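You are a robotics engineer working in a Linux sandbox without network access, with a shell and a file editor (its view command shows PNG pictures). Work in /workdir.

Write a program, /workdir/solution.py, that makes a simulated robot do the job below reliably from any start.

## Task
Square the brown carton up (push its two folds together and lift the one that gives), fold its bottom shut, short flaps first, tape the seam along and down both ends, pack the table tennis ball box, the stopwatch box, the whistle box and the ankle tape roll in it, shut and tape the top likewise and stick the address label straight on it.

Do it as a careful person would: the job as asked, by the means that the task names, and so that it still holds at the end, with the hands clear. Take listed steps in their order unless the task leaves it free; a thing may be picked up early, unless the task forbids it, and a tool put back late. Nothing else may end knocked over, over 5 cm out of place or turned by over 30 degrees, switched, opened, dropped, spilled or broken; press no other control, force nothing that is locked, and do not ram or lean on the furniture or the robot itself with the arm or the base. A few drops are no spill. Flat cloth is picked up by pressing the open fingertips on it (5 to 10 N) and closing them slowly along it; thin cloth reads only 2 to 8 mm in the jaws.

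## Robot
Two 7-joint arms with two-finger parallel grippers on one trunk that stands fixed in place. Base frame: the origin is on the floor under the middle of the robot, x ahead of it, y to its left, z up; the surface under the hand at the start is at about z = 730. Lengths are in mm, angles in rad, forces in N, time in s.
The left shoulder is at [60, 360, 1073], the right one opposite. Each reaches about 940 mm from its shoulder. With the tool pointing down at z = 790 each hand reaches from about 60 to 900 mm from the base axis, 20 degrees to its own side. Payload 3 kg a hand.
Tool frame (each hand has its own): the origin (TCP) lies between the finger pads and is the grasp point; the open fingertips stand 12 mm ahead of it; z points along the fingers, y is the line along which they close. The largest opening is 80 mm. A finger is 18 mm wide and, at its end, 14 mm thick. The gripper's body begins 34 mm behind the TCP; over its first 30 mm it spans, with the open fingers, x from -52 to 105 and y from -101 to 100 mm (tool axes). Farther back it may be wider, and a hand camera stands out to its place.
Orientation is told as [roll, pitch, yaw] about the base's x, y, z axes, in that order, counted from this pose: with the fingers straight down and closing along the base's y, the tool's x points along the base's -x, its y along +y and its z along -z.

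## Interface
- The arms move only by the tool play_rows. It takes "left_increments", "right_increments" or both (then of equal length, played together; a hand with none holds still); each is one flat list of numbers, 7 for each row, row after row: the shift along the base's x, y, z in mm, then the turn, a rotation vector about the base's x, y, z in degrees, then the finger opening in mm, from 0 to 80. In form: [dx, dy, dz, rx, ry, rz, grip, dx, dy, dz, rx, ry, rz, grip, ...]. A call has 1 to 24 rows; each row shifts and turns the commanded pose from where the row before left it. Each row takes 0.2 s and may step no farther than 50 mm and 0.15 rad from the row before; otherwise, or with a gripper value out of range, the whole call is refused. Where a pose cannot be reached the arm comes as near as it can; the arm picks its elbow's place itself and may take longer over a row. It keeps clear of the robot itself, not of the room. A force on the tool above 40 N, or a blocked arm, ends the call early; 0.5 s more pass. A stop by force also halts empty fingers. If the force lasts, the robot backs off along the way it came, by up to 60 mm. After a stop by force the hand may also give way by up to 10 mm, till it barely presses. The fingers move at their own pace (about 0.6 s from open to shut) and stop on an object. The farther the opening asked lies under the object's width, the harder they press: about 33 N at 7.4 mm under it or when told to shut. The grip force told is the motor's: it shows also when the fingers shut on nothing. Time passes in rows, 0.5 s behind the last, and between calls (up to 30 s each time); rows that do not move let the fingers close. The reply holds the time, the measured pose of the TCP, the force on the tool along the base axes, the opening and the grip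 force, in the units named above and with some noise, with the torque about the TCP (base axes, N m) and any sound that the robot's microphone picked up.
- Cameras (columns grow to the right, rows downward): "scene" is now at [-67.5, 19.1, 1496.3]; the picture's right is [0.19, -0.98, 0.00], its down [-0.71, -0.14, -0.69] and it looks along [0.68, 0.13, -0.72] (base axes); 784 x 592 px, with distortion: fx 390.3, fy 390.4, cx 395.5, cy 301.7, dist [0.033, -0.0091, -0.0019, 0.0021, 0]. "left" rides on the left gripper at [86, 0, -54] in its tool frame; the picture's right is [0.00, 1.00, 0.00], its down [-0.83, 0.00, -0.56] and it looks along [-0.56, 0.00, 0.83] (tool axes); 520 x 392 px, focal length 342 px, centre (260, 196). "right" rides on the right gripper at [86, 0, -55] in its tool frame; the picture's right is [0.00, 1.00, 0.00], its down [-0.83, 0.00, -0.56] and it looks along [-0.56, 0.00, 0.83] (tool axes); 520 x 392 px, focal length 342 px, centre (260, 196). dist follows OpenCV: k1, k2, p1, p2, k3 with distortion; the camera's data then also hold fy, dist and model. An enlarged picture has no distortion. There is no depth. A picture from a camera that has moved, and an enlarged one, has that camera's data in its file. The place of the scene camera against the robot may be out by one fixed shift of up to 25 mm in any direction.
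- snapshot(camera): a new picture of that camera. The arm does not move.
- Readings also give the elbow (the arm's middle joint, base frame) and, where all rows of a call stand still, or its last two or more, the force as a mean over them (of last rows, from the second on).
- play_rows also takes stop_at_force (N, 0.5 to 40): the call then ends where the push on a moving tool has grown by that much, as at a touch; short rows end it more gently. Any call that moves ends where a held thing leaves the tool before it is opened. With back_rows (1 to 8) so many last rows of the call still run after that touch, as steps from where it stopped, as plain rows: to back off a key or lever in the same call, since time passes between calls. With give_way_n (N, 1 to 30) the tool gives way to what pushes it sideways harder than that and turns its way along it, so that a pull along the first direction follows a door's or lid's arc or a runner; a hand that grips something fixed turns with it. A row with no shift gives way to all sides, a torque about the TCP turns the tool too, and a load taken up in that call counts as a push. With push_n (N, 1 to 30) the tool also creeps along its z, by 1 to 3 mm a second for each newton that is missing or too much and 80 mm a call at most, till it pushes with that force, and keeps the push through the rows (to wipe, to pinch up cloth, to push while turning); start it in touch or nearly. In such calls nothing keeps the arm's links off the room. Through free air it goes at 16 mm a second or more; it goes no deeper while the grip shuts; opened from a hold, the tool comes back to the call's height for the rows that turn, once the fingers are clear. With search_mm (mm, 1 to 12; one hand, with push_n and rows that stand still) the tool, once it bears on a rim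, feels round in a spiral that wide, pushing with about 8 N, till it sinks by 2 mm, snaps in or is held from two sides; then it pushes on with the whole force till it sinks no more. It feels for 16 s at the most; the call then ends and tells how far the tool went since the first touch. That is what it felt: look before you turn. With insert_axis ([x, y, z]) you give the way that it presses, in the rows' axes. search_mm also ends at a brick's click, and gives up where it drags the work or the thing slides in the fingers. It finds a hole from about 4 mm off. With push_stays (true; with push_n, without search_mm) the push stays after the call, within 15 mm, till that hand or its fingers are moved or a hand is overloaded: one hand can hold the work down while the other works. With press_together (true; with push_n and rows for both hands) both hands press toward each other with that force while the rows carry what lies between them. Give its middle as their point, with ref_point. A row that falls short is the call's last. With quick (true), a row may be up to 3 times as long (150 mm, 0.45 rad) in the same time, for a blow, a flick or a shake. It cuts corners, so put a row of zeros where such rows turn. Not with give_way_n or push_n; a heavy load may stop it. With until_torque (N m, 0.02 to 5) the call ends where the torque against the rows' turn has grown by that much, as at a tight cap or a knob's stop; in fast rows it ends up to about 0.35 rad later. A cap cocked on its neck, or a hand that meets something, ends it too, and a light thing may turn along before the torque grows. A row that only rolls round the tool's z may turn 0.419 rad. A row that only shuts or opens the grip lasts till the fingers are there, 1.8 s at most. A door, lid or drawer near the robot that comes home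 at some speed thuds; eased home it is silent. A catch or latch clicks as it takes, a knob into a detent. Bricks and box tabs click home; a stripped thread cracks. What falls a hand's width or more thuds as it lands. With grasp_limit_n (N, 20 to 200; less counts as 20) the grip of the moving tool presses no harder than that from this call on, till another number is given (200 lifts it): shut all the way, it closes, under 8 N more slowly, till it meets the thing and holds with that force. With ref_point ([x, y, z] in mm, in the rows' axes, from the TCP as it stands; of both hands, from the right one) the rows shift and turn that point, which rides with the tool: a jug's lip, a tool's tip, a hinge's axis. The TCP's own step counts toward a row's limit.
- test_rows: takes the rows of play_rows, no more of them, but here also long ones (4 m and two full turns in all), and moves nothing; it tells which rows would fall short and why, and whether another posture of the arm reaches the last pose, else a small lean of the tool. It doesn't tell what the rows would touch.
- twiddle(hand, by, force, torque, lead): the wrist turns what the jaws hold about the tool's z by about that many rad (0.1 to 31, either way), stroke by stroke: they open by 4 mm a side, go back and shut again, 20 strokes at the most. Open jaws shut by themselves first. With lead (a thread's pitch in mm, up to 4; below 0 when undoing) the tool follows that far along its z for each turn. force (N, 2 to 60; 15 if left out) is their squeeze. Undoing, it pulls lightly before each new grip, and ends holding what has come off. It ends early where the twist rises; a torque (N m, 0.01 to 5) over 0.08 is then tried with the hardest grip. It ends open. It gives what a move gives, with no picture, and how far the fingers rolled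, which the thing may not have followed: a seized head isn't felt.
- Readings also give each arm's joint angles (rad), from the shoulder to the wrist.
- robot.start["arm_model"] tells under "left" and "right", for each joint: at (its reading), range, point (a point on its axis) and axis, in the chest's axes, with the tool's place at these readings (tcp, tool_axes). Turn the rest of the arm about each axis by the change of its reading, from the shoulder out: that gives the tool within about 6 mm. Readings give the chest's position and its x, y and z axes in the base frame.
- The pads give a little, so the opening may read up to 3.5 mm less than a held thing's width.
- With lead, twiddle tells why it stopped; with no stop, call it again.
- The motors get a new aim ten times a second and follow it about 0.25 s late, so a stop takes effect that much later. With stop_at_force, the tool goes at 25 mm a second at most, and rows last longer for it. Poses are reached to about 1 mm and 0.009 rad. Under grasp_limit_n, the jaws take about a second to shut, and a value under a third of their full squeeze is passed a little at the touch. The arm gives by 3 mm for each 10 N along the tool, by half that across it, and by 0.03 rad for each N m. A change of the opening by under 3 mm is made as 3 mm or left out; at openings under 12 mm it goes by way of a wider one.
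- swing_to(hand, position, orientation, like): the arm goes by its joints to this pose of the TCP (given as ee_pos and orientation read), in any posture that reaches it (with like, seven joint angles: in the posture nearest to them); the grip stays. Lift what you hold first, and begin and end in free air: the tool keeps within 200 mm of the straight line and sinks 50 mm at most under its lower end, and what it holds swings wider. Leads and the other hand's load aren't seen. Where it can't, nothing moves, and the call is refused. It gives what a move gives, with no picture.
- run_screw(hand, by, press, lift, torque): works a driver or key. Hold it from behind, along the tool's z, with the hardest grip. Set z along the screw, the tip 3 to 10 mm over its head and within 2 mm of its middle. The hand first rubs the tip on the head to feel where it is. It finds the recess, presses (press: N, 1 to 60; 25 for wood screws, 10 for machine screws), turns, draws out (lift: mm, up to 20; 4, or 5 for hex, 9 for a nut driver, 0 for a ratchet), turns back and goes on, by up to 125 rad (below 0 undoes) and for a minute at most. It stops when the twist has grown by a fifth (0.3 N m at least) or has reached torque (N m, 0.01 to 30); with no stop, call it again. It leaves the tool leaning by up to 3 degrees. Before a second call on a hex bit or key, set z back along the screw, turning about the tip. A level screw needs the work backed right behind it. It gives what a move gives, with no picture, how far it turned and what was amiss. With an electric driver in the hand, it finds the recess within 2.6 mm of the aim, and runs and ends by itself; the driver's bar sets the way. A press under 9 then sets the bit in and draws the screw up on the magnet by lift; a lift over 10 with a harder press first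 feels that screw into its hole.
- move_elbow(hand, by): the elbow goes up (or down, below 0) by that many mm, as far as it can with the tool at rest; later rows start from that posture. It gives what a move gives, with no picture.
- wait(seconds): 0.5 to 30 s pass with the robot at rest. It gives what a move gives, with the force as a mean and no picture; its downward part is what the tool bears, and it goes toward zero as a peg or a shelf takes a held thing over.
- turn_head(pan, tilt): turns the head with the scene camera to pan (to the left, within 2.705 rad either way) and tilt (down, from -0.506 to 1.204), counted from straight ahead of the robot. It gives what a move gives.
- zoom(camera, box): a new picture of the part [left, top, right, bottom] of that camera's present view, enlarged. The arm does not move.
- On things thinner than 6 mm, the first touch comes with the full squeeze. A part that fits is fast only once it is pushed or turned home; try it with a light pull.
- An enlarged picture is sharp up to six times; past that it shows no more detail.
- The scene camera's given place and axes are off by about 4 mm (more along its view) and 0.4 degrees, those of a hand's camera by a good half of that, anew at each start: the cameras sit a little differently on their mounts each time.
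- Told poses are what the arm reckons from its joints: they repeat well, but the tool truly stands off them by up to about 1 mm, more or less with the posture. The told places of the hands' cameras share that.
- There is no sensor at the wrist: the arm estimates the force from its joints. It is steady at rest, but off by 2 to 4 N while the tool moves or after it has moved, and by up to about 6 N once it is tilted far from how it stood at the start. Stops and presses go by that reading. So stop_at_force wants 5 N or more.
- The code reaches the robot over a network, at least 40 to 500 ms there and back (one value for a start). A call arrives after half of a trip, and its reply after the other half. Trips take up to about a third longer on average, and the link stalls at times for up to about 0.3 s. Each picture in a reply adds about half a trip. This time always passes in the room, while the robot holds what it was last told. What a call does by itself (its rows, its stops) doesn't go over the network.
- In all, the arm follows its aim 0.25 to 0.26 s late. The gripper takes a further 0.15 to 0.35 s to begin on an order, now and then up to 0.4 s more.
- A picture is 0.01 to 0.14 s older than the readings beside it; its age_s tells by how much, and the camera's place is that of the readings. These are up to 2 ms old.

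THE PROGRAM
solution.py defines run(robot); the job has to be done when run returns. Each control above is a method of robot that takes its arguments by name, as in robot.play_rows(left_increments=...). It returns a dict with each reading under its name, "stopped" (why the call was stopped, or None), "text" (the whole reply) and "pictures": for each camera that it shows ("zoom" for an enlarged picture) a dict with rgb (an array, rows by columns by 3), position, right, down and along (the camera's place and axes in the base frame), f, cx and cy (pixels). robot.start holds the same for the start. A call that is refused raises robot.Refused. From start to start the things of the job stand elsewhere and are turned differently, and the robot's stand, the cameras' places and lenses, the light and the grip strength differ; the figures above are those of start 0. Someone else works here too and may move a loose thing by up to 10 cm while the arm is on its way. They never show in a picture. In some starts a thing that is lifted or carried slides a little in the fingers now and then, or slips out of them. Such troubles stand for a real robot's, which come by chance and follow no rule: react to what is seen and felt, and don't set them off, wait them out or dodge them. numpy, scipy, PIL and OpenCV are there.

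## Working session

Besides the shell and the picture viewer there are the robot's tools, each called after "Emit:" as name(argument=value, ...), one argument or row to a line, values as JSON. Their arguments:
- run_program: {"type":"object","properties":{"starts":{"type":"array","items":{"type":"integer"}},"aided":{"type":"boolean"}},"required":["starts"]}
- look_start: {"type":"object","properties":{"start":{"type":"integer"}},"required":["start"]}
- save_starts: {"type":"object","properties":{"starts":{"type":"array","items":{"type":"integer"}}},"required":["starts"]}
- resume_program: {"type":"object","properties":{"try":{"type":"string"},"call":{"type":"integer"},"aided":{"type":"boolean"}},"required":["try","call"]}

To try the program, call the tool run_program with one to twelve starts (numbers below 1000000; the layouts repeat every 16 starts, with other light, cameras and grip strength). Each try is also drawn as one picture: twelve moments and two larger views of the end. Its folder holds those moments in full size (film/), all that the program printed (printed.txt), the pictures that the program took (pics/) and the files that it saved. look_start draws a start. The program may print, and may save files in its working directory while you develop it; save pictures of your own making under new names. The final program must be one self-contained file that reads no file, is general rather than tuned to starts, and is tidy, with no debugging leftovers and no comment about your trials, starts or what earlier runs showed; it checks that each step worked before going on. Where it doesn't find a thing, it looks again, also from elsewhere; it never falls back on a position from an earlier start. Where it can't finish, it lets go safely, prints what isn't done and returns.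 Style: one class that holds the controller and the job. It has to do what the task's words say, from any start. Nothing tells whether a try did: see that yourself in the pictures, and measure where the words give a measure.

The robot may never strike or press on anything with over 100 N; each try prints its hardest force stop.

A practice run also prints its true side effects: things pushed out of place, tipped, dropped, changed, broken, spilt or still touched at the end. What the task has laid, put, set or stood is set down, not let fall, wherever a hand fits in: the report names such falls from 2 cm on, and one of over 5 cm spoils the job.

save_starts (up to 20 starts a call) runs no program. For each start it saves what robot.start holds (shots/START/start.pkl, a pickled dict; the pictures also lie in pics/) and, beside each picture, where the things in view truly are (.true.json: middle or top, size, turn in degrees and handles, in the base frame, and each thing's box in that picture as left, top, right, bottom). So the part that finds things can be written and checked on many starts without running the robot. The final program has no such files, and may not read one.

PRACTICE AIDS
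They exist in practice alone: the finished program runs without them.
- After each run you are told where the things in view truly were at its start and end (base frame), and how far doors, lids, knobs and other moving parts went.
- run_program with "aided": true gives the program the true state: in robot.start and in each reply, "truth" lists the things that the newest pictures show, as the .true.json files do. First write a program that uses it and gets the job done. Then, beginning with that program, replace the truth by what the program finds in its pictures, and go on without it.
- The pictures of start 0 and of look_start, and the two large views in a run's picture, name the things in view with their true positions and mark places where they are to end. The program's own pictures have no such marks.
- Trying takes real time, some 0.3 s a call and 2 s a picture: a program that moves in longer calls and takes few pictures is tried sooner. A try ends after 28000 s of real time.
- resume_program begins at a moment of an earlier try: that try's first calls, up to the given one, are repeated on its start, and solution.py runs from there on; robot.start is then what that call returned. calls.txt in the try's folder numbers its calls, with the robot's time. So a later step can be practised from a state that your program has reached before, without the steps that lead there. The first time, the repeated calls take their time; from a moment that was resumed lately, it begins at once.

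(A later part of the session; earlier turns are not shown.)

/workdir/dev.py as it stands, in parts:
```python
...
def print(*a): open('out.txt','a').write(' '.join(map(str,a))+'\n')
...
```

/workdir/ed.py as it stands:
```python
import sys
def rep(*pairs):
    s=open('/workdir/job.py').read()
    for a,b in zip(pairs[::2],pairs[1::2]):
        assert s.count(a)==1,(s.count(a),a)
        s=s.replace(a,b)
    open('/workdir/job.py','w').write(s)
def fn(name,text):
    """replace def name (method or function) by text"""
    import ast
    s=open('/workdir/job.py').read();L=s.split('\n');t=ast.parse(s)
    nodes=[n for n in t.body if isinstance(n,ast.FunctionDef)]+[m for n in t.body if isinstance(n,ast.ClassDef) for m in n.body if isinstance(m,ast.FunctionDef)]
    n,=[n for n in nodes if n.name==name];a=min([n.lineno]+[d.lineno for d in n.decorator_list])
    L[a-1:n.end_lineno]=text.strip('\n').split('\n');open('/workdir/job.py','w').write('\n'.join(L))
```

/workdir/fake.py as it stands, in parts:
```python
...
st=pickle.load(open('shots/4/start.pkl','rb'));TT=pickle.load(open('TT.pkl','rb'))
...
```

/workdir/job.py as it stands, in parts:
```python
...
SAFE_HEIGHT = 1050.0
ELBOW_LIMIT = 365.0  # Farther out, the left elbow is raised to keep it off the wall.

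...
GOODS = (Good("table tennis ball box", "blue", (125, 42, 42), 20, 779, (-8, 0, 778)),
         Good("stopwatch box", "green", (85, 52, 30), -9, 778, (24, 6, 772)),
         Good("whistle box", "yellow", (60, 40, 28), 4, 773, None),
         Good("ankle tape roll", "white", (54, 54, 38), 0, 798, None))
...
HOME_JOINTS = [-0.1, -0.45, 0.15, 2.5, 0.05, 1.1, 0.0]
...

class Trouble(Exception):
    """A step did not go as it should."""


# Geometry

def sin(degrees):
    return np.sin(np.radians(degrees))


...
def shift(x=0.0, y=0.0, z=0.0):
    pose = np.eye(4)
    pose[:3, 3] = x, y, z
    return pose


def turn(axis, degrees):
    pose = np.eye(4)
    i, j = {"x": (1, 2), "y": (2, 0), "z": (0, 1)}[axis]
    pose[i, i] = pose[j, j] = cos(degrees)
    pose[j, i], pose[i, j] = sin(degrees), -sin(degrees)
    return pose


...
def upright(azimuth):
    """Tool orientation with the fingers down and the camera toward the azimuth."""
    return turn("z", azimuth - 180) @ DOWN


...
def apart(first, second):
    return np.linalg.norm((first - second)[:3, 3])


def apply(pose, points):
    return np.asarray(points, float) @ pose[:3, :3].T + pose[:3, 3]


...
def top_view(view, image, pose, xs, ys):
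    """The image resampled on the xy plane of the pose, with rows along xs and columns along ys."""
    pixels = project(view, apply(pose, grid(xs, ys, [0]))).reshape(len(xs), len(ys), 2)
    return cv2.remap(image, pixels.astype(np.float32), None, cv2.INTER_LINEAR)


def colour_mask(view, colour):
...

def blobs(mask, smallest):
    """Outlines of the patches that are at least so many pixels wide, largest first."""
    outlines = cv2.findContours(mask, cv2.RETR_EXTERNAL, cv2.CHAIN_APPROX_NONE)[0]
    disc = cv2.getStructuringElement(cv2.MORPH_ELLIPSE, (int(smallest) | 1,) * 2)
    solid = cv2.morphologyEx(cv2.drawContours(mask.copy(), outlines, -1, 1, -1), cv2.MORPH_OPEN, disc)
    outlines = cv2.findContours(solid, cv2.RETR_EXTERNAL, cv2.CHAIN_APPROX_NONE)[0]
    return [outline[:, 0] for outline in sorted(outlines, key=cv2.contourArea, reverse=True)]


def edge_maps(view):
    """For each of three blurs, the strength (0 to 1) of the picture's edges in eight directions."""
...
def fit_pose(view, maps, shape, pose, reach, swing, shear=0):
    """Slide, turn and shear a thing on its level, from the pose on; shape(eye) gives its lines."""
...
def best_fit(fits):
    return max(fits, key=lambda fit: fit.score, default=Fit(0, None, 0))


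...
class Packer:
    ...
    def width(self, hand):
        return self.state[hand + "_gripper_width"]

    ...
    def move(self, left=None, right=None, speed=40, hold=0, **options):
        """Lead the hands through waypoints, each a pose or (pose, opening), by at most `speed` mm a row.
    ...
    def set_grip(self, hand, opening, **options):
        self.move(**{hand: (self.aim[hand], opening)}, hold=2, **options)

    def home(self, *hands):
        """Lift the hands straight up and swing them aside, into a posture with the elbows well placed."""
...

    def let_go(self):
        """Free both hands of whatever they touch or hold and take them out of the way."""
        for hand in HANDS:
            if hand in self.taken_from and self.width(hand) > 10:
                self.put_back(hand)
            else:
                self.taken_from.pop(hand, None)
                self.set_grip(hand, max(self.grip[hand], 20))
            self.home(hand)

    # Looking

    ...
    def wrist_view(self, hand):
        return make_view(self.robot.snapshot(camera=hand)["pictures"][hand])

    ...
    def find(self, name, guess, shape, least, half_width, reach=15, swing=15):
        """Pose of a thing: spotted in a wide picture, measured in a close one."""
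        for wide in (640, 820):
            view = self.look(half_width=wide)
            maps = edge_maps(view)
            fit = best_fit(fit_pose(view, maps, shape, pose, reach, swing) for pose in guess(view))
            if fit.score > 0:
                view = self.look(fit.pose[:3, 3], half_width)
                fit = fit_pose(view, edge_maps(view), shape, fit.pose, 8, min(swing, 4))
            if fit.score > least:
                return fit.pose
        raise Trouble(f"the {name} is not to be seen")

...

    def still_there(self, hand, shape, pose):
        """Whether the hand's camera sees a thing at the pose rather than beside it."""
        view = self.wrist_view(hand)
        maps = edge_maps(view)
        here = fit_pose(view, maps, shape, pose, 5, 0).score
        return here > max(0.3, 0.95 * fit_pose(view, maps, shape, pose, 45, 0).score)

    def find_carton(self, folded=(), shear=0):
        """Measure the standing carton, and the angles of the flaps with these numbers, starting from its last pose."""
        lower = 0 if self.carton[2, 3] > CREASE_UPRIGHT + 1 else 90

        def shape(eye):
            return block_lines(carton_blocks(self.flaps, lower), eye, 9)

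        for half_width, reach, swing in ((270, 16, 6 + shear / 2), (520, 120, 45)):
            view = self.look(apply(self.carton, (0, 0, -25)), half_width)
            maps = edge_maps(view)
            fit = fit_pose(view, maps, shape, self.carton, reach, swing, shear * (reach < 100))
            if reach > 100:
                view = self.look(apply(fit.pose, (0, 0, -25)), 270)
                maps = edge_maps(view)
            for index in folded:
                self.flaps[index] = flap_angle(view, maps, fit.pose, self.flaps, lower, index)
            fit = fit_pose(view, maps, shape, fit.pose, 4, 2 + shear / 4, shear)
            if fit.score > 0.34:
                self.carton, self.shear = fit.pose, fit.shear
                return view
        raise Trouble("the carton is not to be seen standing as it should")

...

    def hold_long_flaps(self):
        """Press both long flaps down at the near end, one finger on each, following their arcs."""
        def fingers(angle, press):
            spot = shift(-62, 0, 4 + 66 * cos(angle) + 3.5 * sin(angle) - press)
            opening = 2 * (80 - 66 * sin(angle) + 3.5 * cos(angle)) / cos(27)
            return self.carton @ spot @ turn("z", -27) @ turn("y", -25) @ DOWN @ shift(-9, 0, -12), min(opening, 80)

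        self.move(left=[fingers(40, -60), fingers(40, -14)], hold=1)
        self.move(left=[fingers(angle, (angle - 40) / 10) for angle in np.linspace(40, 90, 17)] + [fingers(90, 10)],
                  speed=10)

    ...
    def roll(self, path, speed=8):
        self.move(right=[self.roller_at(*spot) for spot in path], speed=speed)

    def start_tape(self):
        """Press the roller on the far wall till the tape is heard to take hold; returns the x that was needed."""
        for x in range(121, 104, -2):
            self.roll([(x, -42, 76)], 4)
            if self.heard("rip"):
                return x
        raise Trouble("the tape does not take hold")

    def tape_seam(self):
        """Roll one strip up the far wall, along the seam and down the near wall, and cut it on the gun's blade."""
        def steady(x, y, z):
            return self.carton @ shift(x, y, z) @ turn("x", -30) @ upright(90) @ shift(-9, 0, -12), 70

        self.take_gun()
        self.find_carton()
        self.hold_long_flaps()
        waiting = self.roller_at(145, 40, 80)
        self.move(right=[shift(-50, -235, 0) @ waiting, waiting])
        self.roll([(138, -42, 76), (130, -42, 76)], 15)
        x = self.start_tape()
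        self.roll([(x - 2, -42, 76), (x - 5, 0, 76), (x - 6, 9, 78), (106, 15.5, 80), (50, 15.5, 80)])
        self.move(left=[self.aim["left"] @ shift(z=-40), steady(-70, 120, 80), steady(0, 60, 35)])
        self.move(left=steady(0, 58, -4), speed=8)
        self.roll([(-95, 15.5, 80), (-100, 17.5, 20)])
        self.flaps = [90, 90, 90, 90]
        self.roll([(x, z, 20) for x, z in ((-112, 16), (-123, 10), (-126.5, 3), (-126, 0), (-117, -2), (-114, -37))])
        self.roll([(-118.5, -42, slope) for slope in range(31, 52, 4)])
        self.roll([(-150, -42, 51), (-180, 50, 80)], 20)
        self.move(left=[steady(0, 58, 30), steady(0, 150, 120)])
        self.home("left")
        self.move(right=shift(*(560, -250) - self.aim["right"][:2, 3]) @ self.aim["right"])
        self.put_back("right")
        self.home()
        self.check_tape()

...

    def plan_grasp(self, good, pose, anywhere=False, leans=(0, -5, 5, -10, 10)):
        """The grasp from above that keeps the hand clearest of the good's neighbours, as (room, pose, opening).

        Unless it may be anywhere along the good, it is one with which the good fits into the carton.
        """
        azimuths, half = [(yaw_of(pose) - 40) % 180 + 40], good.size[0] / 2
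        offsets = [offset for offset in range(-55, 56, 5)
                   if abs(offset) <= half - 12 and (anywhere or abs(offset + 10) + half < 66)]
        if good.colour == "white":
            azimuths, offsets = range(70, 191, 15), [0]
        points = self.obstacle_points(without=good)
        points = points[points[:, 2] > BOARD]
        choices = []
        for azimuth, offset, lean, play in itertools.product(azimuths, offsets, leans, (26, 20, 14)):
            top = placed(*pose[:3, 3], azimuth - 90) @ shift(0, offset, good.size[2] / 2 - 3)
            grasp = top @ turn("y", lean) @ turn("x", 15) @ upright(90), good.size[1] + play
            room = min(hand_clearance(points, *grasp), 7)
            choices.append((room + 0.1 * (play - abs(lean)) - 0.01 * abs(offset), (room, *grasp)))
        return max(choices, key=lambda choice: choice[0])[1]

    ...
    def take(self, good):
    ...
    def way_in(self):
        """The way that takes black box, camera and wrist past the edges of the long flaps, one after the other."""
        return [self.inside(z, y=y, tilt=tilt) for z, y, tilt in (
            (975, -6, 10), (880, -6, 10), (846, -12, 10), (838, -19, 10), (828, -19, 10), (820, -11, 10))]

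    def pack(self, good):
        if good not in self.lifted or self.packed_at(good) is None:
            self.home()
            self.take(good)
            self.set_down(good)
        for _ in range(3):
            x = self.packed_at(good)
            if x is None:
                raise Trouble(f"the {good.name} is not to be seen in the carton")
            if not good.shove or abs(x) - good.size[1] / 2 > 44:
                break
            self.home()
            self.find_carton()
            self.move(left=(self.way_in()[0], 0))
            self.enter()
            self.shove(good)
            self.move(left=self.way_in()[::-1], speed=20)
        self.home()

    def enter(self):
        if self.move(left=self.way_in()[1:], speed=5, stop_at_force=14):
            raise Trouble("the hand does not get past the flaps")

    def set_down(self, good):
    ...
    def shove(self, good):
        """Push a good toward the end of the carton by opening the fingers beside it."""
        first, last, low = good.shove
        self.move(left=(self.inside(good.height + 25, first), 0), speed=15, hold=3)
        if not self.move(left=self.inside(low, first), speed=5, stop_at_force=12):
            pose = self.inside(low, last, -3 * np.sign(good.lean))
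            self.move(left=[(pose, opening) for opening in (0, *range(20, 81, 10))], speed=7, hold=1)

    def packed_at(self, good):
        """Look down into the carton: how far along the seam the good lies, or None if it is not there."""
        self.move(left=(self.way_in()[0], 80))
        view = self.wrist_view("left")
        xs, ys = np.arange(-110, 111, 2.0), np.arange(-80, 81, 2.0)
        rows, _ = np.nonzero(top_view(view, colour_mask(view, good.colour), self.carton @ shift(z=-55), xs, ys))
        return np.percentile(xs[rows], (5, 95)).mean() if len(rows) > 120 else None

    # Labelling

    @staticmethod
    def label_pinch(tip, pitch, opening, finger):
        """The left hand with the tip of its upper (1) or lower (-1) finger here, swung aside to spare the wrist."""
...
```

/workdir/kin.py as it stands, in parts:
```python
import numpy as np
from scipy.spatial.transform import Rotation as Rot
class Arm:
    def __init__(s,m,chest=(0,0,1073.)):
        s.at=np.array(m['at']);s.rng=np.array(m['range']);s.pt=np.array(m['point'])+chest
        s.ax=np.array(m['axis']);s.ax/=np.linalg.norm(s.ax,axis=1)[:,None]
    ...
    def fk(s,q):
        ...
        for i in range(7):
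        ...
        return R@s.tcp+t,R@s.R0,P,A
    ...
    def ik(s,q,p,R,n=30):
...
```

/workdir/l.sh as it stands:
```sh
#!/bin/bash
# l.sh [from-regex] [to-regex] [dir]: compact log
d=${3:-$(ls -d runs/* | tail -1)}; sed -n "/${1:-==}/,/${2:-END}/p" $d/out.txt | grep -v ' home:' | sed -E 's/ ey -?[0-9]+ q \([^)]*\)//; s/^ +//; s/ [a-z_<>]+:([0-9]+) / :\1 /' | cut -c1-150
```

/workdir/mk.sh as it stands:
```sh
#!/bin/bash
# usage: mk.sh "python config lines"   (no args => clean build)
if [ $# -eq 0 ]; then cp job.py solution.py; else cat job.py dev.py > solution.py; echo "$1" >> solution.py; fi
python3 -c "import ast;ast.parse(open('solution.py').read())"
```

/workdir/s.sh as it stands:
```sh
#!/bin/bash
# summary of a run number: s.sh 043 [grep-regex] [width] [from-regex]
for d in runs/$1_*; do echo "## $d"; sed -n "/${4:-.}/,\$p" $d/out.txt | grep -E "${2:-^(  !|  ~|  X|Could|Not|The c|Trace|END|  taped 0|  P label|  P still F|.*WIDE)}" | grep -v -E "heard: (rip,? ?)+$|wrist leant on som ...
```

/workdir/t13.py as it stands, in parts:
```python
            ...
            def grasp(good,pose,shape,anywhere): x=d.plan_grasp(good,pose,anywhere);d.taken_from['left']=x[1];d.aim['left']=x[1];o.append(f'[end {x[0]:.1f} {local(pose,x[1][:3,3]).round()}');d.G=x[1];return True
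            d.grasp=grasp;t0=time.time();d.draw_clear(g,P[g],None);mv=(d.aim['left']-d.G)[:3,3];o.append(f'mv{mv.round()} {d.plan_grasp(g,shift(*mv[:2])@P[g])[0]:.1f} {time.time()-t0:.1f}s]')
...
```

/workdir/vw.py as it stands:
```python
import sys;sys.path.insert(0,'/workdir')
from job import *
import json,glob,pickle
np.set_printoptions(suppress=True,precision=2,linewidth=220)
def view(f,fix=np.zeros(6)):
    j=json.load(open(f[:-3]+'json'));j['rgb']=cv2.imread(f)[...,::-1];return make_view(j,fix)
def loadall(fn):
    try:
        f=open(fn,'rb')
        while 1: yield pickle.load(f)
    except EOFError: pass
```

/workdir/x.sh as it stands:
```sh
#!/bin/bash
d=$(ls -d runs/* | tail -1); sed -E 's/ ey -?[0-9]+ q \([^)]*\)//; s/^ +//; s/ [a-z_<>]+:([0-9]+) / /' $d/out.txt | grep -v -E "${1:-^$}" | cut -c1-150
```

```bash
cd /workdir && ./l.sh "== tape the bottom" "Could not tape" runs/059_start20 | sed -n 6,24p | cut -c1-110; ls runs/059_start22/pics/*left.png | tail -4; ls runs/059_start20/pics | tail -22 | grep png | tr '\n' ' '
```

```text
P carton c113 s0.49 (553,-26,27) err (-0.1,0.2,0.4) shear 0.0/-0.2 [62, 62, 40, 42] 
T (554,-26,908,27) t 90 bbf=43 fbf=41 rbf=87
L :926 c114 (501,-54,993) e (-0.6,-0.1,-0.5) F (-0,-0,1) w 80.2 
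L :927 c115 (502,-55,928) e (0.5,-0.7,7.4) F (4,3,18) w 31.9 
R :954 c116 (683,41,1131) e (-0.8,-0.7,0.6) F (-1,-2,-7) w 22.0 Tq[0.43, -0.15, 0.2]
R :955 c117 (659,29,1048) e (-0.9,-0.1,0.1) F (1,-0,-8) w 22.0 Tq[0.44, -0.15, 0.24]
R :940 c118 (652,24,1048) e (0.2,-0.7,0.6) F (3,0,-7) w 22.0 Tq[0.66, -0.69, 0.24]
R :940 c119 (650,24,1049) e (0.4,-0.1,1.2) F (4,1,-7) w 22.0 Tq[0.65, -0.72, 0.3]
R :940 c120 (649,23,1049) e (0.7,0.1,1.0) F (5,1,-6) w 22.0 Tq[0.75, -0.75, 0.14]
R :940 c121 (647,22,1049) e (1.0,-0.4,1.1) F (5,3,-6) w 22.4 Tq[0.8, -0.71, 0.16]
R :940 c122 (645,21,1049) e (0.6,-0.1,1.2) F (4,2,-5) w 22.4 Tq[0.77, -0.73, 0.19]
R :940 c123 (644,21,1049) e (1.3,0.5,1.5) F (5,2,-5) w 22.4 Tq[0.74, -0.79, 0.21]
R :940 c124 (642,20,1050) e (1.1,0.0,1.7) F (5,3,-5) w 22.8 Tq[0.75, -0.82, 0.16]
R :940 c125 (640,19,1050) e (0.8,0.1,1.6) F (4,3,-4) w 23.2 Tq[0.78, -0.87, 0.11]
R :940 c126 (638,18,1050) e (1.0,0.1,1.7) F (5,2,-5) w 23.6 Tq[0.86, -0.84, 0.14]
X 
T (552,-28,909,28) t 90
G gun in hand (2,-5,1) (1,3,0) ff 21.1
Could not tape the bottom: the tape does not take hold
runs/059_start22/pics/339_left.png
runs/059_start22/pics/347_left.png
runs/059_start22/pics/353_left.png
runs/059_start22/pics/361_left.png
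138_zoom.png 154_zoom.png 166_zoom.png 167_zoom.png 168_zoom.png 172_zoom.png 173_zoom.png 174_zoom.png 177_zoom.png 178_zoom.png 179_zoom.png 
```

```bash
cd /workdir && ./mk.sh "AT=('059_start20',116)
def main(d):
    for s,z in ((76,-15),(82,-42),(90,-42),(100,-42)):
        d.roll([(135,20,s),(135,z,s),(128,z,s)],15)
        for x in range(121,108,-2):
            d.roll([(x,z,s)],4)
            if d.heard('rip'): break
        d.roll([(135,z,s),(140,50,s),(140,160,s)],30)
"
```

```text
(no output)
```

Emit:
resume_program(
  try="059_start20",
  call=116,
  aided=true,
)

```text
start 20: the program ran to its end; ended at 217 s after 5 calls; force stops 0; side effects: parcel gun is still touched; parcel back bottom is still touched; parcel front bottom is still touched; picture: runs/060_start20/film.png
truly, at the start (base frame, mm): table tennis ball box middle [324.0, 408.0, 761.0], turned 85.0 degrees; brown carton inside top [365.0, 136.0, 813.0], turned -94.0 degrees; stopwatch box middle [408.0, 445.0, 755.0], turned 85.0 degrees; whistle box middle [393.0, 336.0, 754.0], turned 85.0 degrees; ankle tape roll middle [469.0, 359.0, 759.0], turned 85.0 degrees; address label middle [589.0, 260.0, 805.0], turned -70.0 degrees; gear board middle [399.0, 401.0, 735.0], turned 85.0 degrees; yellow plug middle [563.0, 514.0, 737.0], turned 90.0 degrees; blue plug middle [563.0, 486.0, 737.0], turned 90.0 degrees; yellow plug middle [563.0, 546.0, 737.0], turned 90.0 degrees; red plug middle [563.0, 574.0, 737.0], turned 90.0 degrees; blue plug middle [563.0, 454.0, 737.0], turned 90.0 degrees; red plug middle [563.0, 606.0, 737.0], turned 90.0 degrees; brown carton left top flap middle [499.0, 158.0, 738.0], turned to 0.0 degrees (shut 90.0, open 0.0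); brown carton front top flap middle [501.0, 127.0, 732.0], turned to 0.0 degrees (shut 90.0, open 0.0); brown carton back top flap middle [491.0, -32.0, 741.0], turned to 0.0 degrees (shut 90.0, open 0.0)
truly, at the end (base frame, mm): brown carton middle [516.0, 45.0, 861.0], turned -152.0 degrees; table tennis ball box middle [324.0, 408.0, 761.0], turned 85.0 degrees; stopwatch box middle [408.0, 445.0, 755.0], turned 85.0 degrees; whistle box middle [393.0, 336.0, 754.0], turned 85.0 degrees; ankle tape roll middle [469.0, 359.0, 759.0], turned 85.0 degrees; address label middle [589.0, 260.0, 805.0], turned -70.0 degrees; brown carton right bottom flap middle [490.0, -61.0, 908.0], turned to 89.6 degrees (shut 90.0, open 0.0); red tape gun middle [682.0, 45.0, 1202.0], turned 30.0 degrees; brown carton back bottom flap middle [572.0, -64.0, 913.0], turned to 88.4 degrees (shut 90.0, open 0.0); brown carton front bottom flap middle [534.0, 9.0, 913.0], turned to 88.6 degrees (shut 90.0, open 0.0); brown carton right wall middle [454.0, -80.0, 861.0], turned to 90.0 degrees (shut 90.0, open 0.0); brown carton right top flap middle [454.0, -80.0, 774.0], turned to -0.0 degrees (shut 90.0, open 0.0); brown carton front top flap middle [516.0, 45.0, 770.0], turned to -0.1 degrees (shut 90.0, open 0.0); tape gun board middle [478.0, -341.0, 735.0], turned -86.0 degrees; carton leaflet middle [831.0, 91.0, 863.0], turned -85.0 degrees; label feeder middle [613.0, 269.0, 767.0], turned -70.0 degrees
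truly, parts that move: brown carton left top flap turns from 90 (shut) to 0 (open) degrees: 0 at the start, 0 to 0 on the way, 0 at the end; brown carton front top flap turns from 90 (shut) to 0 (open) degrees: 0 at the start, -0.4 to 1.8 on the way, -0.1 at the end; brown carton back top flap turns from 90 (shut) to 0 (open) degrees: 0 at the start, 0 to 3.9 on the way, 2.4 at the end; brown carton left wall turns from 90 (shut) to 0 (open) degrees: 2 at the start, 2 to 135 on the way, 90 at the end; brown carton back wall turns from 90 (shut) to 0 (open) degrees: 178 at the start, 45 to 178 on the way, 90 at the end; brown carton left bottom flap turns from 90 (shut) to 0 (open) degrees: 0 at the start, 0 to 122.4 on the way, 89.6 at the end; brown carton front bottom flap turns from 90 (shut) to 0 (open) degrees: 0 at the start, -1.5 to 90.3 on the way, 88.6 at the end; brown carton back bottom flap turns from 90 (shut) to 0 (open) degrees: 0 at the start, -4.5 to 90.3 on the way, 88.4 at the end
```

```bash
cd /workdir && ./x.sh | sed -E 's/ e \([^)]*\)//'
```

```text
R c117 (658,28,1075) F (1,-0,-8) w 22.0 Tq[0.41, -0.15, 0.26]
R c118 (651,25,1075) F (3,0,-7) w 22.0 Tq[0.74, -0.71, 0.31]
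R c119 (650,24,1075) F (5,1,-7) w 22.0 Tq[0.74, -0.71, 0.45]
! c120 heard: rip
R c120 (648,23,1075) F (4,1,-8) w 22.0 Tq[0.82, -0.72, 0.36]
! c121 the right forearm leant on something, up to 39 N | heard: snap | stopped in row 8 (right hand): the arm was blocked (forearm on something outsi
R c121 (659,34,1237) F (-0,-2,-5) w 22.0 Tq[0.35, -0.18, 0.19]
.py", line 935, in roll
self.move(right=[self.roller_at(*spot) for spot in path], speed=speed)
~~~~~~~~~^^^^^^^^^^^^^^^^^^^^^^^^^^^^^^^^^^^^^^^^^^^^^^^^^^^^^^^^^^^^^
File "solution.py", line 1270, in move
try: return Packer.move(s,left,right,**k)
~~~~~~~~~~~^^^^^^^^^^^^^^^^^^
File "solution.py", line 463, in move
if self.play({hand: rows[hand][:count] for hand in rows}, options):
~~~~~~~~~^^^^^^^^^^^^^^^^^^^^^^^^^^^^^^^^^^^^^^^^^^^^^^^^^^^^^^
File "solution.py", line 487, in play
raise Trouble(stop)
<run_path>.Trouble: stopped in row 8 (right hand): the arm was blocked (forearm on something outside); the commanded pose is now the measured one
END t216.8 real11
```

```bash
cd /workdir && cat t13.py; python3 - <<'E'
from fake import *
A=Arm(st['arm_model']['left'])
for r in(280,300,320,340,360):
    o=[]
    for z in(775,810,860,945,1000):
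        for lean in(0,15):
            P=shift(60+r-210*sin(lean),360,z)@turn('y',lean)@upright(90);q,ok=A.ik(np.array(HOME_JOINTS)+[0,0,0,0,0,0,-1.5],P[:3,3],P[:3,:3]);o.append(f'{q[3]:.2f}'+'!'*(not ok))
    print(r,*o)
for n,T in TT.items(): print(n,[int(np.hypot(*(np.array(T[g.name]['centre'][:2])-(60,360)))) for g in GOODS],end='; ')
E
python3 - <<'E'
from vw import *
v=view('runs/059_start22/pics/339_left.png');cv2.imwrite('v/m.png',np.hstack([v.rgb[...,::-1],np.dstack([colour_mask(v,'yellow')*255]*3)]))
for f in('059_start22/pics/339','058_start25/pics/367'):
    v=view(f'runs/{f}_left.png');print(v.rgb[130:190:15,245:275:12].reshape(-1,3).tolist(),v.rgb[60,260])
E
```

```text
from fake import *
import time
for n,T in TT.items():
    r,d=dry(n,580,-20,20);d.clutter=np.zeros((0,3));P={}
    for g in GOODS: t=T[g.name];P[g]=placed(*t['centre'],t['yaw']);d.obstacles[g]=[(P[g],g.size)]
    p=d.label;d.obstacles["feeder"] = [(p @ shift(12), (140, 76, 1)), (p @ shift(25, 0, -52), (118, 120, 48))]
    o=[]
    for g in GOODS:
        room,G,op=d.plan_grasp(g,P[g]);o.append(f'{room:.1f}/l{np.degrees(np.arcsin(G[2,1])):.0f}/p{op-g.size[1]}')
        if room<4.5:
            def grasp(good,pose,shape,anywhere): x=d.plan_grasp(good,pose,anywhere);d.taken_from['left']=x[1];d.aim['left']=x[1];o.append(f'[end {x[0]:.1f} {local(pose,x[1][:3,3]).round()}');d.G=x[1];return True
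            d.grasp=grasp;t0=time.time();d.draw_clear(g,P[g],None);mv=(d.aim['left']-d.G)[:3,3];o.append(f'mv{mv.round()} {d.plan_grasp(g,shift(*mv[:2])@P[g])[0]:.1f} {time.time()-t0:.1f}s]')
        del d.obstacles[g]
    print(n,*o)
r,d=dry(16,580,-20,20)
for p,_ in d.diamond_hold(placed(560,0,730,-90),shift(570,0,730),90,0,25): print(p[:3,2].round(2),p[:3,3].round())
280 3.04 3.04! 3.04! 3.04! 3.04! 3.04! 3.04! 3.03 2.97 2.94
300 2.98 2.99 3.02 3.02 3.04! 3.03 2.99 2.97 2.92 2.89
320 2.92 2.93 2.96 2.96 2.98 2.97 2.94 2.91 2.87 2.84
340 2.86 2.87 2.90 2.90 2.92 2.91 2.88 2.86 2.81 2.78
360 2.80 2.81 2.84 2.84 2.85 2.85 2.82 2.80 2.76 2.73
16 [475, 520, 410, 452]; 17 [456, 530, 545, 609]; 18 [497, 438, 548, 515]; 19 [555, 484, 475, 403]; 20 [268, 358, 333, 409]; 21 [581, 513, 499, 428]; 22 [567, 483, 506, 427]; 23 [462, 389, 389, 313]; 24 [589, 530, 502, 437]; 25 [567, 499, 485, 414]; 26 [558, 588, 479, 504]; 27 [509, 438, 432, 357]; 28 [680, 610, 599, 528]; 29 [578, 518, 488, 425]; 30 [528, 482, 591, 570]; 31 [411, 345, 330, 258]; [[255, 253, 213], [251, 226, 169], [230, 201, 123], [255, 255, 223], [254, 239, 180], [239, 210, 131], [254, 251, 195], [253, 228, 161], [242, 213, 128], [243, 214, 138], [229, 200, 120], [215, 187, 101]] [105  89  69]
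[[230, 200, 141], [217, 182, 107], [211, 177, 90], [241, 210, 147], [239, 208, 147], [228, 195, 116], [231, 199, 130], [205, 176, 116], [186, 158, 89], [200, 167, 89], [94, 69, 17], [200, 168, 86]] [97 79 60]
```

View /workdir/v/m.png

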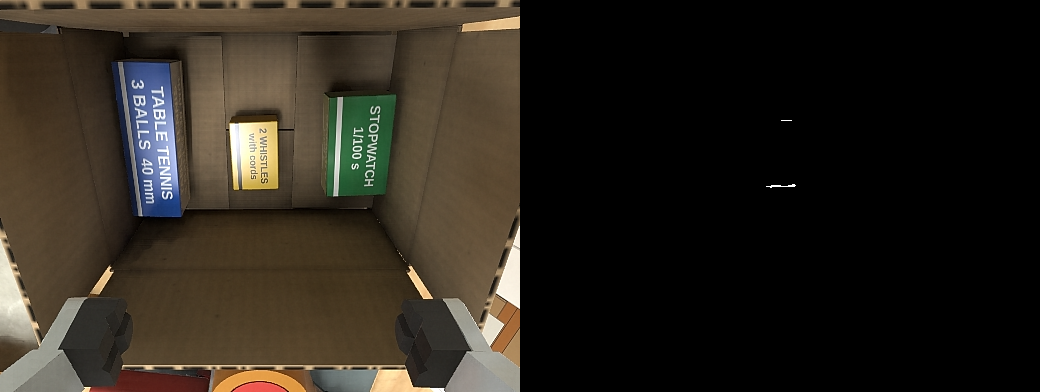

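```bash
cd /workdir
python3 - <<'E'
from ed import *
fn('pack','''
    def pack(self, good):
        try:
            self.take(good)
        except Unseen:
            if good not in self.lifted:
                raise
        else:
            self.set_down(good)
        for _ in range(3):
            x = self.packed_at(good)
            if not good.shove or abs(x) - good.size[1] / 2 > 44:
                break
            self.home()
            self.find_carton()
            self.move(left=(self.way_in()[0], 0))
            self.enter()
            self.shove(good)
            self.move(left=self.way_in()[::-1], speed=20)
        self.home()
''')
fn('packed_at','''
    def packed_at(self, good):
        """Look down into the carton and tell how far along the seam the good lies."""
        self.move(left=(self.way_in()[0], 80))
        view = self.wrist_view("left")
        mask = colour_mask(view if good.colour == "white" else without_glare(view), good.colour)
        xs = np.arange(-110, 111, 2.0)
        rows, _ = np.nonzero(top_view(view, mask, self.carton @ shift(z=-55), xs, np.arange(-80, 81, 2.0)))
        if len(rows) < 100:
            raise Unseen(f"the {good.name} is not to be seen in the carton")
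        return np.percentile(xs[rows], (5, 95)).mean()
''')
fn('still_there','''
    def still_there(self, hand, shape, pose):
        """Whether the hand's camera sees a thing at the pose rather than beside it."""
        view = self.wrist_view(hand)
        maps = edge_maps(view)
        fit = best_fit(fit_pose(view, maps, shape, pose, reach, 0) for reach in (6, 45))
        return fit.score > 0.3 and apart(fit.pose, pose) < 9
''')
fn('let_go','''
    def let_go(self):
        """Free both hands of whatever they touch or hold and take them out of the way."""
        for hand, put_back in (("right", self.put_gun_back), ("left", partial(self.put_back, "left"))):
            if hand in self.taken_from and self.width(hand) > 10:
                put_back()
            else:
                self.taken_from.pop(hand, None)
                self.set_grip(hand, max(self.grip[hand], 20))
            self.home(hand)
''')
rep('''class Trouble(Exception):
    """A step did not go as it should."""
''','''class Trouble(Exception):
    """A step did not go as it should."""


class Unseen(Trouble):
    """A thing is not in the pictures."""
''',
'raise Trouble(f"the {name} is not to be seen")','raise Unseen(f"the {name} is not to be seen")',
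'raise Trouble("the carton is not to be seen standing','raise Unseen("the carton is not to be seen standing',
'''def blobs(mask''','''def without_glare(view):
    return view._replace(rgb=view.rgb - (np.maximum(view.rgb.min(2, keepdims=True), 30) - 30))


def blobs(mask''',
'self.roll([(x, -42, 76)], 4)','self.roll([(x, -42, 84)], 4)',
'[(138, -42, 76), (130, -42, 76)]','[(138, -42, 84), (130, -42, 84)]',
'[(x - 2, -42, 76), (x - 5, 0, 76), (x - 6, 9, 78), (106, 15.5, 80), (50, 15.5, 80)]','[(x - 2, -42, 84), (x - 4, -20, 81), (x - 7, 6, 76), (104, 15.5, 78), (50, 15.5, 80)]',
'''        self.roll([(-95, 15.5, 80), (-100, 17.5, 20)])
''','''        self.roll(np.linspace((-90, 15.5, 80), (-100, 14, 20), 13), 20)
''',
'''        self.move(left=steady(0, 58, -4), speed=8)
''','''        self.move(left=steady(0, 58, -4), speed=8)
        self.roll([(-90, 15.5, 80)])
''',
'((-112, 16), (-123, 10)','((-112, 14), (-123, 10)',
'''for slope in range(31, 52, 4)])
        self.roll([(-150, -42, 51), (-180, 50, 80)], 20)
        self.move(left=[steady(0, 58, 30), steady(0, 150, 120)])
        self.home("left")
        self.move(right=shift(*(560, -250) - self.aim["right"][:2, 3]) @ self.aim["right"])
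        self.put_back("right")
        self.home()
''','''for slope in range(27, 52, 4)])
        self.roll([(-150, -42, 51), (-180, 50, 80)], 20)
        self.put_gun_back()
        self.move(left=[steady(0, 58, 30), steady(0, 150, 120)])
        self.home()
''',
'''    def hold_long_flaps(self):''','''    def put_gun_back(self):
        """Take the gun, which may hang from the hand, over the carton and aside before laying it down."""
        pose = shift(z=1140 - self.aim["right"][2, 3]) @ self.aim["right"]
        self.move(right=[pose, shift(*(560, -250) - pose[:2, 3]) @ pose])
        self.put_back("right")

    def hold_long_flaps(self):''',
'leans=(0, -5, 5, -10, 10)):','leans=(0, -5, 5, -10, 10, 15, 20)):',
'''            choices.append((room + 0.1 * (play - abs(lean)) - 0.01 * abs(offset), (room, *grasp)))
''','''            cramp = max(WRIST_RADIUS - np.linalg.norm(apply(grasp[0], (0, 0, -210))[:2] - LEFT_SHOULDER), 0)
            worth = room + 0.1 * (play - abs(lean)) - 0.01 * abs(offset) - 0.015 * cramp ** 2
            choices.append((worth, (room, *grasp)))
''',
'''ELBOW_LIMIT = ''','''LEFT_SHOULDER = (60, 360)
WRIST_RADIUS = 335.0  # Nearer to the shoulder than this, the wrist has the elbow folded almost to its stop.
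ELBOW_LIMIT = ''')
E
sed -i "s|o.append(f'{room:.1f}/l{np.degrees(np.arcsin(G\[2,1\])):.0f}/p{op-g.size\[1\]}')|o.append(f'{room:.1f}/l{np.degrees(np.arcsin(G[2,1])):.0f}/p{op-g.size[1]}/r{np.linalg.norm(apply(G,(0,0,-210))[:2]-(60,360)):.0f}/o{apart(G@shift(),placed(*P[g][:2,3],G[2,3],0)):.0f}')|" t13.py; python3 t13.py | head -16 | cut -c1-200
```

```text
16 7.0/l0/p20/r539/o10 7.0/l0/p26/r574/o0 6.9/l-10/p26/r448/o15 7.0/l0/p26/r448/o0
17 7.0/l0/p20/r473/o10 7.0/l0/p26/r537/o0 7.0/l0/p26/r568/o15 7.0/l0/p26/r663/o0
18 7.0/l0/p20/r560/o10 7.0/l0/p26/r492/o0 7.0/l0/p26/r617/o15 7.0/l0/p26/r493/o0
19 7.0/l10/p14/r533/o10 7.0/l0/p26/r500/o0 6.7/l-15/p26/r530/o15 7.0/l0/p26/r389/o0
20 5.9/l-20/p20/r328/o10 7.0/l0/p26/r345/o0 6.2/l0/p26/r340/o15 7.0/l0/p26/r408/o0
21 7.0/l10/p14/r562/o10 7.0/l0/p26/r532/o0 6.7/l-10/p26/r538/o15 7.0/l0/p26/r422/o0
22 6.7/l0/p20/r563/o10 7.0/l0/p26/r483/o0 6.7/l-10/p26/r532/o15 7.0/l0/p26/r407/o0
23 7.0/l5/p14/r453/o10 7.0/l0/p26/r403/o0 7.0/l-15/p26/r440/o15 7.0/l0/p26/r343/o0
24 6.9/l10/p14/r578/o10 7.0/l0/p26/r554/o0 6.9/l-10/p26/r545/o15 7.0/l0/p26/r431/o0
25 -0.6/l5/p20/r565/o10 [end 7.0 [-20.   0.  18.] mv[ 1. 42.  0.] 6.9 0.5s] 7.0/l0/p26/r518/o0 7.0/l-10/p26/r525/o15 7.0/l0/p26/r408/o0
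26 7.0/l0/p20/r621/o10 7.0/l0/p26/r643/o0 6.9/l-10/p26/r524/o15 7.0/l0/p26/r493/o0
27 7.0/l5/p14/r502/o10 7.0/l0/p26/r453/o0 7.0/l-10/p26/r468/o15 7.0/l0/p26/r346/o0
28 1.4/l10/p14/r659/o10 [end 7.0 [40. -0. 18.] mv[ -4. -28.   0.] 7.0 0.4s] 7.0/l0/p26/r626/o0 6.7/l-10/p26/r638/o15 7.0/l0/p26/r519/o0
29 6.2/l10/p14/r567/o10 7.0/l0/p26/r543/o0 6.6/l-10/p26/r532/o15 7.0/l0/p26/r423/o0
30 7.0/l0/p20/r592/o10 7.0/l0/p26/r536/o0 7.0/l-10/p26/r664/o15 7.0/l0/p26/r543/o0
31 7.0/l5/p14/r411/o10 7.0/l0/p26/r367/o0 6.6/l-5/p26/r351/o15 7.0/l-15/p26/r334/o0
```

```bash
cd /workdir && ./mk.sh "FAILS=2"
```

```text
(no output)
```

Emit:
run_program(
  starts=[20,31,25],
  aided=true,
)

```text
start 20: the program ran to its end; ended at 736 s after 388 calls; force stops 1, the hardest at 40 N; side effects: none; picture: runs/061_start20/film.png
truly, at the start (base frame, mm): table tennis ball box middle [324.0, 408.0, 761.0], turned 85.0 degrees; brown carton inside top [365.0, 136.0, 813.0], turned -94.0 degrees; stopwatch box middle [408.0, 445.0, 755.0], turned 85.0 degrees; whistle box middle [393.0, 336.0, 754.0], turned 85.0 degrees; ankle tape roll middle [469.0, 359.0, 759.0], turned 85.0 degrees; address label middle [589.0, 260.0, 805.0], turned -70.0 degrees; gear board middle [399.0, 401.0, 735.0], turned 85.0 degrees; yellow plug middle [563.0, 514.0, 737.0], turned 90.0 degrees; blue plug middle [563.0, 486.0, 737.0], turned 90.0 degrees; yellow plug middle [563.0, 546.0, 737.0], turned 90.0 degrees; red plug middle [563.0, 574.0, 737.0], turned 90.0 degrees; blue plug middle [563.0, 454.0, 737.0], turned 90.0 degrees; red plug middle [563.0, 606.0, 737.0], turned 90.0 degrees; brown carton left top flap middle [499.0, 158.0, 738.0], turned to 0.0 degrees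 (shut 90.0, open 0.0); brown carton front top flap middle [501.0, 127.0, 732.0], turned to 0.0 degrees (shut 90.0, open 0.0); brown carton back top flap middle [491.0, -32.0, 741.0], turned to 0.0 degrees (shut 90.0, open 0.0)
truly, at the end (base frame, mm): brown carton middle [518.0, 46.0, 782.0], turned 27.0 degrees; table tennis ball box middle [471.0, -51.0, 758.0], turned 113.0 degrees; brown carton inside top [554.0, -27.0, 738.0], turned 27.0 degrees; stopwatch box middle [633.0, 2.0, 752.0], turned 118.0 degrees; whistle box middle [550.0, -24.0, 747.0], turned 117.0 degrees; ankle tape roll middle [560.0, -35.0, 780.0], turned 132.0 degrees; address label middle [589.0, 260.0, 805.0], turned -70.0 degrees; red tape gun middle [477.0, -338.0, 769.0], turned 6.0 degrees; tape gun board middle [478.0, -342.0, 735.0], turned -86.0 degrees; gear board middle [399.0, 401.0, 735.0], turned 85.0 degrees; brown carton back top flap middle [578.0, -75.0, 863.0], turned to 42.9 degrees (shut 90.0, open 0.0); label feeder middle [613.0, 269.0, 767.0], turned -70.0 degrees; brown carton left top flap middle [491.0, -59.0, 832.0], turned to 86.6 degrees (shut 90.0, open 0.0); blue plug middle [563.0, 454.0, 737.0], turned 90.0 degrees; brown carton front top flap middle [530.0, 22.0, 863.0], turned to 42.5 degrees (shut 90.0, open 0.0); brown carton left wall middle [454.0, -77.0, 782.0], turned to 90.0 degrees (shut 90.0, open 0.0)
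truly, parts that move: brown carton left top flap turns from 90 (shut) to 0 (open) degrees: 0 at the start, -1.5 to 116.5 on the way, 86.6 at the end; brown carton front top flap turns from 90 (shut) to 0 (open) degrees: 0 at the start, -3.1 to 90.3 on the way, 42.5 at the end; brown carton back top flap turns from 90 (shut) to 0 (open) degrees: 0 at the start, -9.8 to 88.9 on the way, 42.9 at the end; brown carton left wall turns from 90 (shut) to 0 (open) degrees: 2 at the start, 2 to 135 on the way, 90 at the end; brown carton back wall turns from 90 (shut) to 0 (open) degrees: 178 at the start, 45 to 178 on the way, 90 at the end; brown carton left bottom flap turns from 90 (shut) to 0 (open) degrees: 0 at the start, 0 to 122.3 on the way, 89.7 at the end; brown carton front bottom flap turns from 90 (shut) to 0 (open) degrees: 0 at the start, -1.5 to 90.3 on the way, 90 at the end; brown carton back bottom flap turns from 90 (shut) to 0 (open) degrees: 0 at the start, -5.3 to 90.3 on the way, 90 at the end

start 31: the program ran to its end; ended at 905 s after 452 calls; force stops 2, the hardest at 43 N; side effects: none; picture: runs/061_start31/film.png
truly, at the start (base frame, mm): table tennis ball box middle [465.0, 288.0, 761.0], turned -90.0 degrees; brown carton inside top [414.0, 56.0, 813.0], turned -90.0 degrees; stopwatch box middle [385.0, 243.0, 755.0], turned -90.0 degrees; whistle box middle [390.0, 353.0, 754.0], turned -90.0 degrees; ankle tape roll middle [316.0, 322.0, 759.0], turned -90.0 degrees; address label middle [608.0, 295.0, 805.0], turned -75.0 degrees; brown carton back wall middle [458.0, -104.0, 741.0], turned to 178.0 degrees (shut 90.0, open 0.0); brown carton back top flap middle [549.0, -104.0, 741.0], turned to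 0.0 degrees (shut 90.0, open 0.0); brown carton back bottom flap middle [367.0, -104.0, 741.0], turned to 0.0 degrees (shut 90.0, open 0.0); brown carton left wall middle [458.0, 86.0, 738.0], turned to 2.0 degrees (shut 90.0, open 0.0); brown carton front top flap middle [550.0, 55.0, 732.0], turned to 0.0 degrees (shut 90.0, open 0.0); blue plug middle [563.0, 454.0, 737.0], turned 90.0 degrees; blue plug middle [563.0, 486.0, 737.0], turned 90.0 degrees; brown carton left top flap middle [546.0, 86.0, 738.0], turned to 0.0 degrees (shut 90.0, open 0.0); yellow plug middle [563.0, 514.0, 737.0], turned 90.0 degrees; brown carton front bottom flap middle [367.0, 56.0, 732.0], turned to 0.0 degrees (shut 90.0, open 0.0)
truly, at the end (base frame, mm): brown carton middle [524.0, 49.0, 782.0], turned 27.0 degrees; address label middle [542.0, 8.0, 835.0], turned -63.0 degrees; red tape gun middle [466.0, -339.0, 769.0], turned 6.0 degrees; tape gun board middle [476.0, -318.0, 735.0], turned -90.0 degrees; gear board middle [389.0, 308.0, 735.0], turned -89.0 degrees; label feeder middle [633.0, 302.0, 767.0], turned -75.0 degrees; brown carton left top flap middle [497.0, -57.0, 829.0], turned to 90.0 degrees (shut 90.0, open 0.0); blue plug middle [563.0, 454.0, 737.0], turned 90.0 degrees; brown carton back top flap middle [579.0, -61.0, 833.0], turned to 90.2 degrees (shut 90.0, open 0.0); brown carton left wall middle [461.0, -75.0, 782.0], turned to 90.1 degrees (shut 90.0, open 0.0); blue plug middle [563.0, 486.0, 737.0], turned 90.0 degrees; brown carton back wall middle [598.0, -97.0, 782.0], turned to 89.9 degrees (shut 90.0, open 0.0); yellow plug middle [563.0, 514.0, 737.0], turned 90.0 degrees; brown carton front top flap middle [542.0, 12.0, 833.0], turned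 to 90.3 degrees (shut 90.0, open 0.0); yellow plug middle [563.0, 546.0, 737.0], turned 90.0 degrees; red plug middle [563.0, 574.0, 737.0], turned 90.0 degrees
truly, parts that move: brown carton back wall turns from 90 (shut) to 0 (open) degrees: 178 at the start, 45 to 178 on the way, 89.9 at the end; brown carton back top flap turns from 90 (shut) to 0 (open) degrees: 0 at the start, -9.8 to 90.3 on the way, 90.2 at the end; brown carton back bottom flap turns from 90 (shut) to 0 (open) degrees: 0 at the start, -4.8 to 90.3 on the way, 90 at the end; brown carton left wall turns from 90 (shut) to 0 (open) degrees: 2 at the start, 2 to 135 on the way, 90.1 at the end; brown carton front top flap turns from 90 (shut) to 0 (open) degrees: 0 at the start, -2.7 to 90.3 on the way, 90.3 at the end; brown carton left top flap turns from 90 (shut) to 0 (open) degrees: 0 at the start, -0.9 to 124.2 on the way, 90 at the end; brown carton front bottom flap turns from 90 (shut) to 0 (open) degrees: 0 at the start, -1.2 to 90.3 on the way, 90 at the end; brown carton left bottom flap turns from 90 (shut) to 0 (open) degrees: 0 at the start, 0 to 123.8 on the way, 89.7 at the end

start 25: the program ran to its end; ended at 923 s after 418 calls; force stops 0; side effects: parcel label is still touched; picture: runs/061_start25/film.png
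truly, at the start (base frame, mm): brown carton middle [555.0, -15.0, 732.0], turned -71.0 degrees; table tennis ball box middle [618.0, 254.0, 761.0], turned -91.0 degrees; brown carton inside top [513.0, -30.0, 813.0], turned -71.0 degrees; stopwatch box middle [537.0, 211.0, 755.0], turned -91.0 degrees; whistle box middle [544.0, 321.0, 754.0], turned -91.0 degrees; ankle tape roll middle [469.0, 292.0, 759.0], turned -91.0 degrees; address label middle [716.0, 197.0, 805.0], turned -89.0 degrees; brown carton back wall middle [608.0, -166.0, 741.0], turned to 178.0 degrees (shut 90.0, open 0.0); brown carton back bottom flap middle [522.0, -196.0, 741.0], turned to 0.0 degrees (shut 90.0, open 0.0); gear board middle [543.0, 256.0, 735.0], turned -91.0 degrees; brown carton left wall middle [545.0, 14.0, 738.0], turned to 2.0 degrees (shut 90.0, open 0.0); brown carton back top flap middle [694.0, -135.0, 741.0], turned to 0.0 degrees (shut 90.0, open 0.0); brown carton front bottom flap middle [469.0, -45.0, 732.0], turned to 0.0 degrees (shut 90.0, open 0.0); brown carton left bottom flap middle [463.0, -15.0, 738.0], turned to 0.0 degrees (shut 90.0, open 0.0); brown carton front top flap middle [641.0, 16.0, 732.0], turned to 0.0 degrees (shut 90.0, open 0.0); brown carton left top flap middle [628.0, 43.0, 738.0], turned to 0.0 degrees (shut 90.0, open 0.0)
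truly, at the end (base frame, mm): brown carton middle [552.0, 28.0, 782.0], turned 21.0 degrees; address label middle [445.0, 326.0, 1022.0], turned 48.0 degrees; brown carton left top flap middle [515.0, -75.0, 829.0], turned to 89.9 degrees (shut 90.0, open 0.0); gear board middle [543.0, 256.0, 735.0], turned -91.0 degrees; red tape gun middle [623.0, -405.0, 769.0], turned -3.0 degrees; brown carton back top flap middle [596.0, -87.0, 833.0], turned to 90.2 degrees (shut 90.0, open 0.0); brown carton left wall middle [477.0, -89.0, 782.0], turned to 90.6 degrees (shut 90.0, open 0.0); brown carton back wall middle [610.0, -125.0, 782.0], turned to 89.4 degrees (shut 90.0, open 0.0); tape gun board middle [628.0, -411.0, 735.0], turned -94.0 degrees; brown carton front top flap middle [567.0, -10.0, 833.0], turned to 90.2 degrees (shut 90.0, open 0.0); blue plug middle [713.0, 404.0, 737.0], turned 90.0 degrees; brown carton right top flap middle [647.0, -22.0, 829.0], turned to 89.9 degrees (shut 90.0, open 0.0); blue plug middle [713.0, 436.0, 737.0], turned 90.0 degrees
truly, parts that move: brown carton back wall turns from 90 (shut) to 0 (open) degrees: 178 at the start, 45 to 178 on the way, 89.4 at the end; brown carton back bottom flap turns from 90 (shut) to 0 (open) degrees: 0 at the start, -4.3 to 90.3 on the way, 90 at the end; brown carton left wall turns from 90 (shut) to 0 (open) degrees: 2 at the start, 2 to 135 on the way, 90.6 at the end; brown carton back top flap turns from 90 (shut) to 0 (open) degrees: 0 at the start, -10 to 90.3 on the way, 90.2 at the end; brown carton front bottom flap turns from 90 (shut) to 0 (open) degrees: 0 at the start, -1.1 to 90.3 on the way, 90 at the end; brown carton left bottom flap turns from 90 (shut) to 0 (open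) degrees: 0 at the start, 0 to 122.4 on the way, 89.7 at the end; brown carton front top flap turns from 90 (shut) to 0 (open) degrees: 0 at the start, -2.6 to 90.3 on the way, 90.2 at the end; brown carton left top flap turns from 90 (shut) to 0 (open) degrees: 0 at the start, -1.5 to 116.3 on the way, 89.9 at the end
```

```bash
cd /workdir && ./s.sh 061
```

```text
## runs/061_start20
! c131 stopped in row 5 (left hand): passed its limit at 40 N (the readings are from after the stop); cp is now the measured one
X move:1291 < roll:951 < tape_seam:981
Could not tape the bottom: stopped in row 5 (left hand): the force on the tool passed its limit at 40 N (the readings are from after the stop); the co
! c133 heard: snap
! c169 heard: snap
~ c208 table tennis ball box moved (-4,1,1) t 2
X call:1271 < swing:540 < home:537 < take_gun:923 < tape_seam:966
Could not tape the top: it found no way there; nothing moved
X call:1271 < swing:540 < home:537 < take_gun:923 < tape_seam:966
Could not tape the top: it found no way there; nothing moved
END t736.4 real971
## runs/061_start25
! c128 heard: snap
~ c170 table tennis ball box moved (6,43,1) t 0
! c209 heard: thud | stopped in row 5 (left hand): the held thing left the tool; cp is now the measured one
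X move:1291 < take:1087 < pack:1104
Could not pack the stopwatch box: stopped in row 5 (left hand): the held thing left the tool; the commanded pose is now the measured one
~ c246 whistle box moved (-13,-59,0) t 0
~ c247 whistle box moved (-5,-20,0) t 0
P still False 0.27 0.34
! c264 the left wrist leant on something, up to 11 N
! c265 the left wrist leant on something, up to 11 N
! c266 the left wrist leant on something, up to 10 N
! c367 heard: rip, rip, snap, rip
! c368 heard: snap, rip, snap
~ c398 address label moved (9,1,16) t 0
! c405 stopped in row 7 (left hand): the held thing left the tool; cp is now the measured one
P label 0.82 (213.2,181.7,-19.9)
X move:1291 < stick_label:1200 < stick_label:1330
Could not stick the label on: stopped in row 7 (left hand): the held thing left the tool; the commanded pose is now the measured one
P label 0.46 (241.8,185.3,-19.6)
X find_label:628 < take_label:1174 < stick_label:1190 < stick_label:1330
Could not stick the label on: the address label is not to be seen
END t923.0 real1180
## runs/061_start31
~ c47 table tennis ball box moved (-1,22,0) t 0
~ c47 stopwatch box moved (0,20,0) t 0
~ c47 whistle box moved (-2,20,0) t 0
~ c47 ankle tape roll moved (-2,20,0) t 0
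~ c49 red tape gun moved (3,-14,0) t 0
~ c49 tape gun board moved (4,-14,0) t 0
~ c51 gear board moved (-1,20,0) t 0
! c163 heard: snap
~ c347 red tape gun moved (-3,-26,0) t 0
! c347 stopped in row 4 (right hand): the held thing left the tool; cp is now the measured one
X move:1291 < home:529 < take_gun:923 < tape_seam:966
Could not tape the top: stopped in row 4 (right hand): the held thing left the tool; the commanded pose is now the measured one
! c374 stopped in row 5 (left hand): passed its limit at 43 N (the readings are from after the stop); cp is now the measured one
X move:1291 < tape_seam:975
Could not tape the top: stopped in row 5 (left hand): the force on the tool passed its limit at 43 N (the readings are from after the stop); the comma
! c376 heard: snap
! c409 heard: rip, snap, rip
! c411 heard: snap
~ c438 address label moved (8,2,11) t 0
! c447 stopped in row 18 (left hand): passed its limit at 40 N (the readings are from after the stop); cp is now the measured one
P label 0.83 (187.5,264.1,-12.0)
X move:1291 < stick_label:1201 < stick_label:1330
Could not stick the label on: stopped in row 18 (left hand): the force on the tool passed its limit at 40 N (the readings are from after the stop); th
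END t904.5 real1226
```

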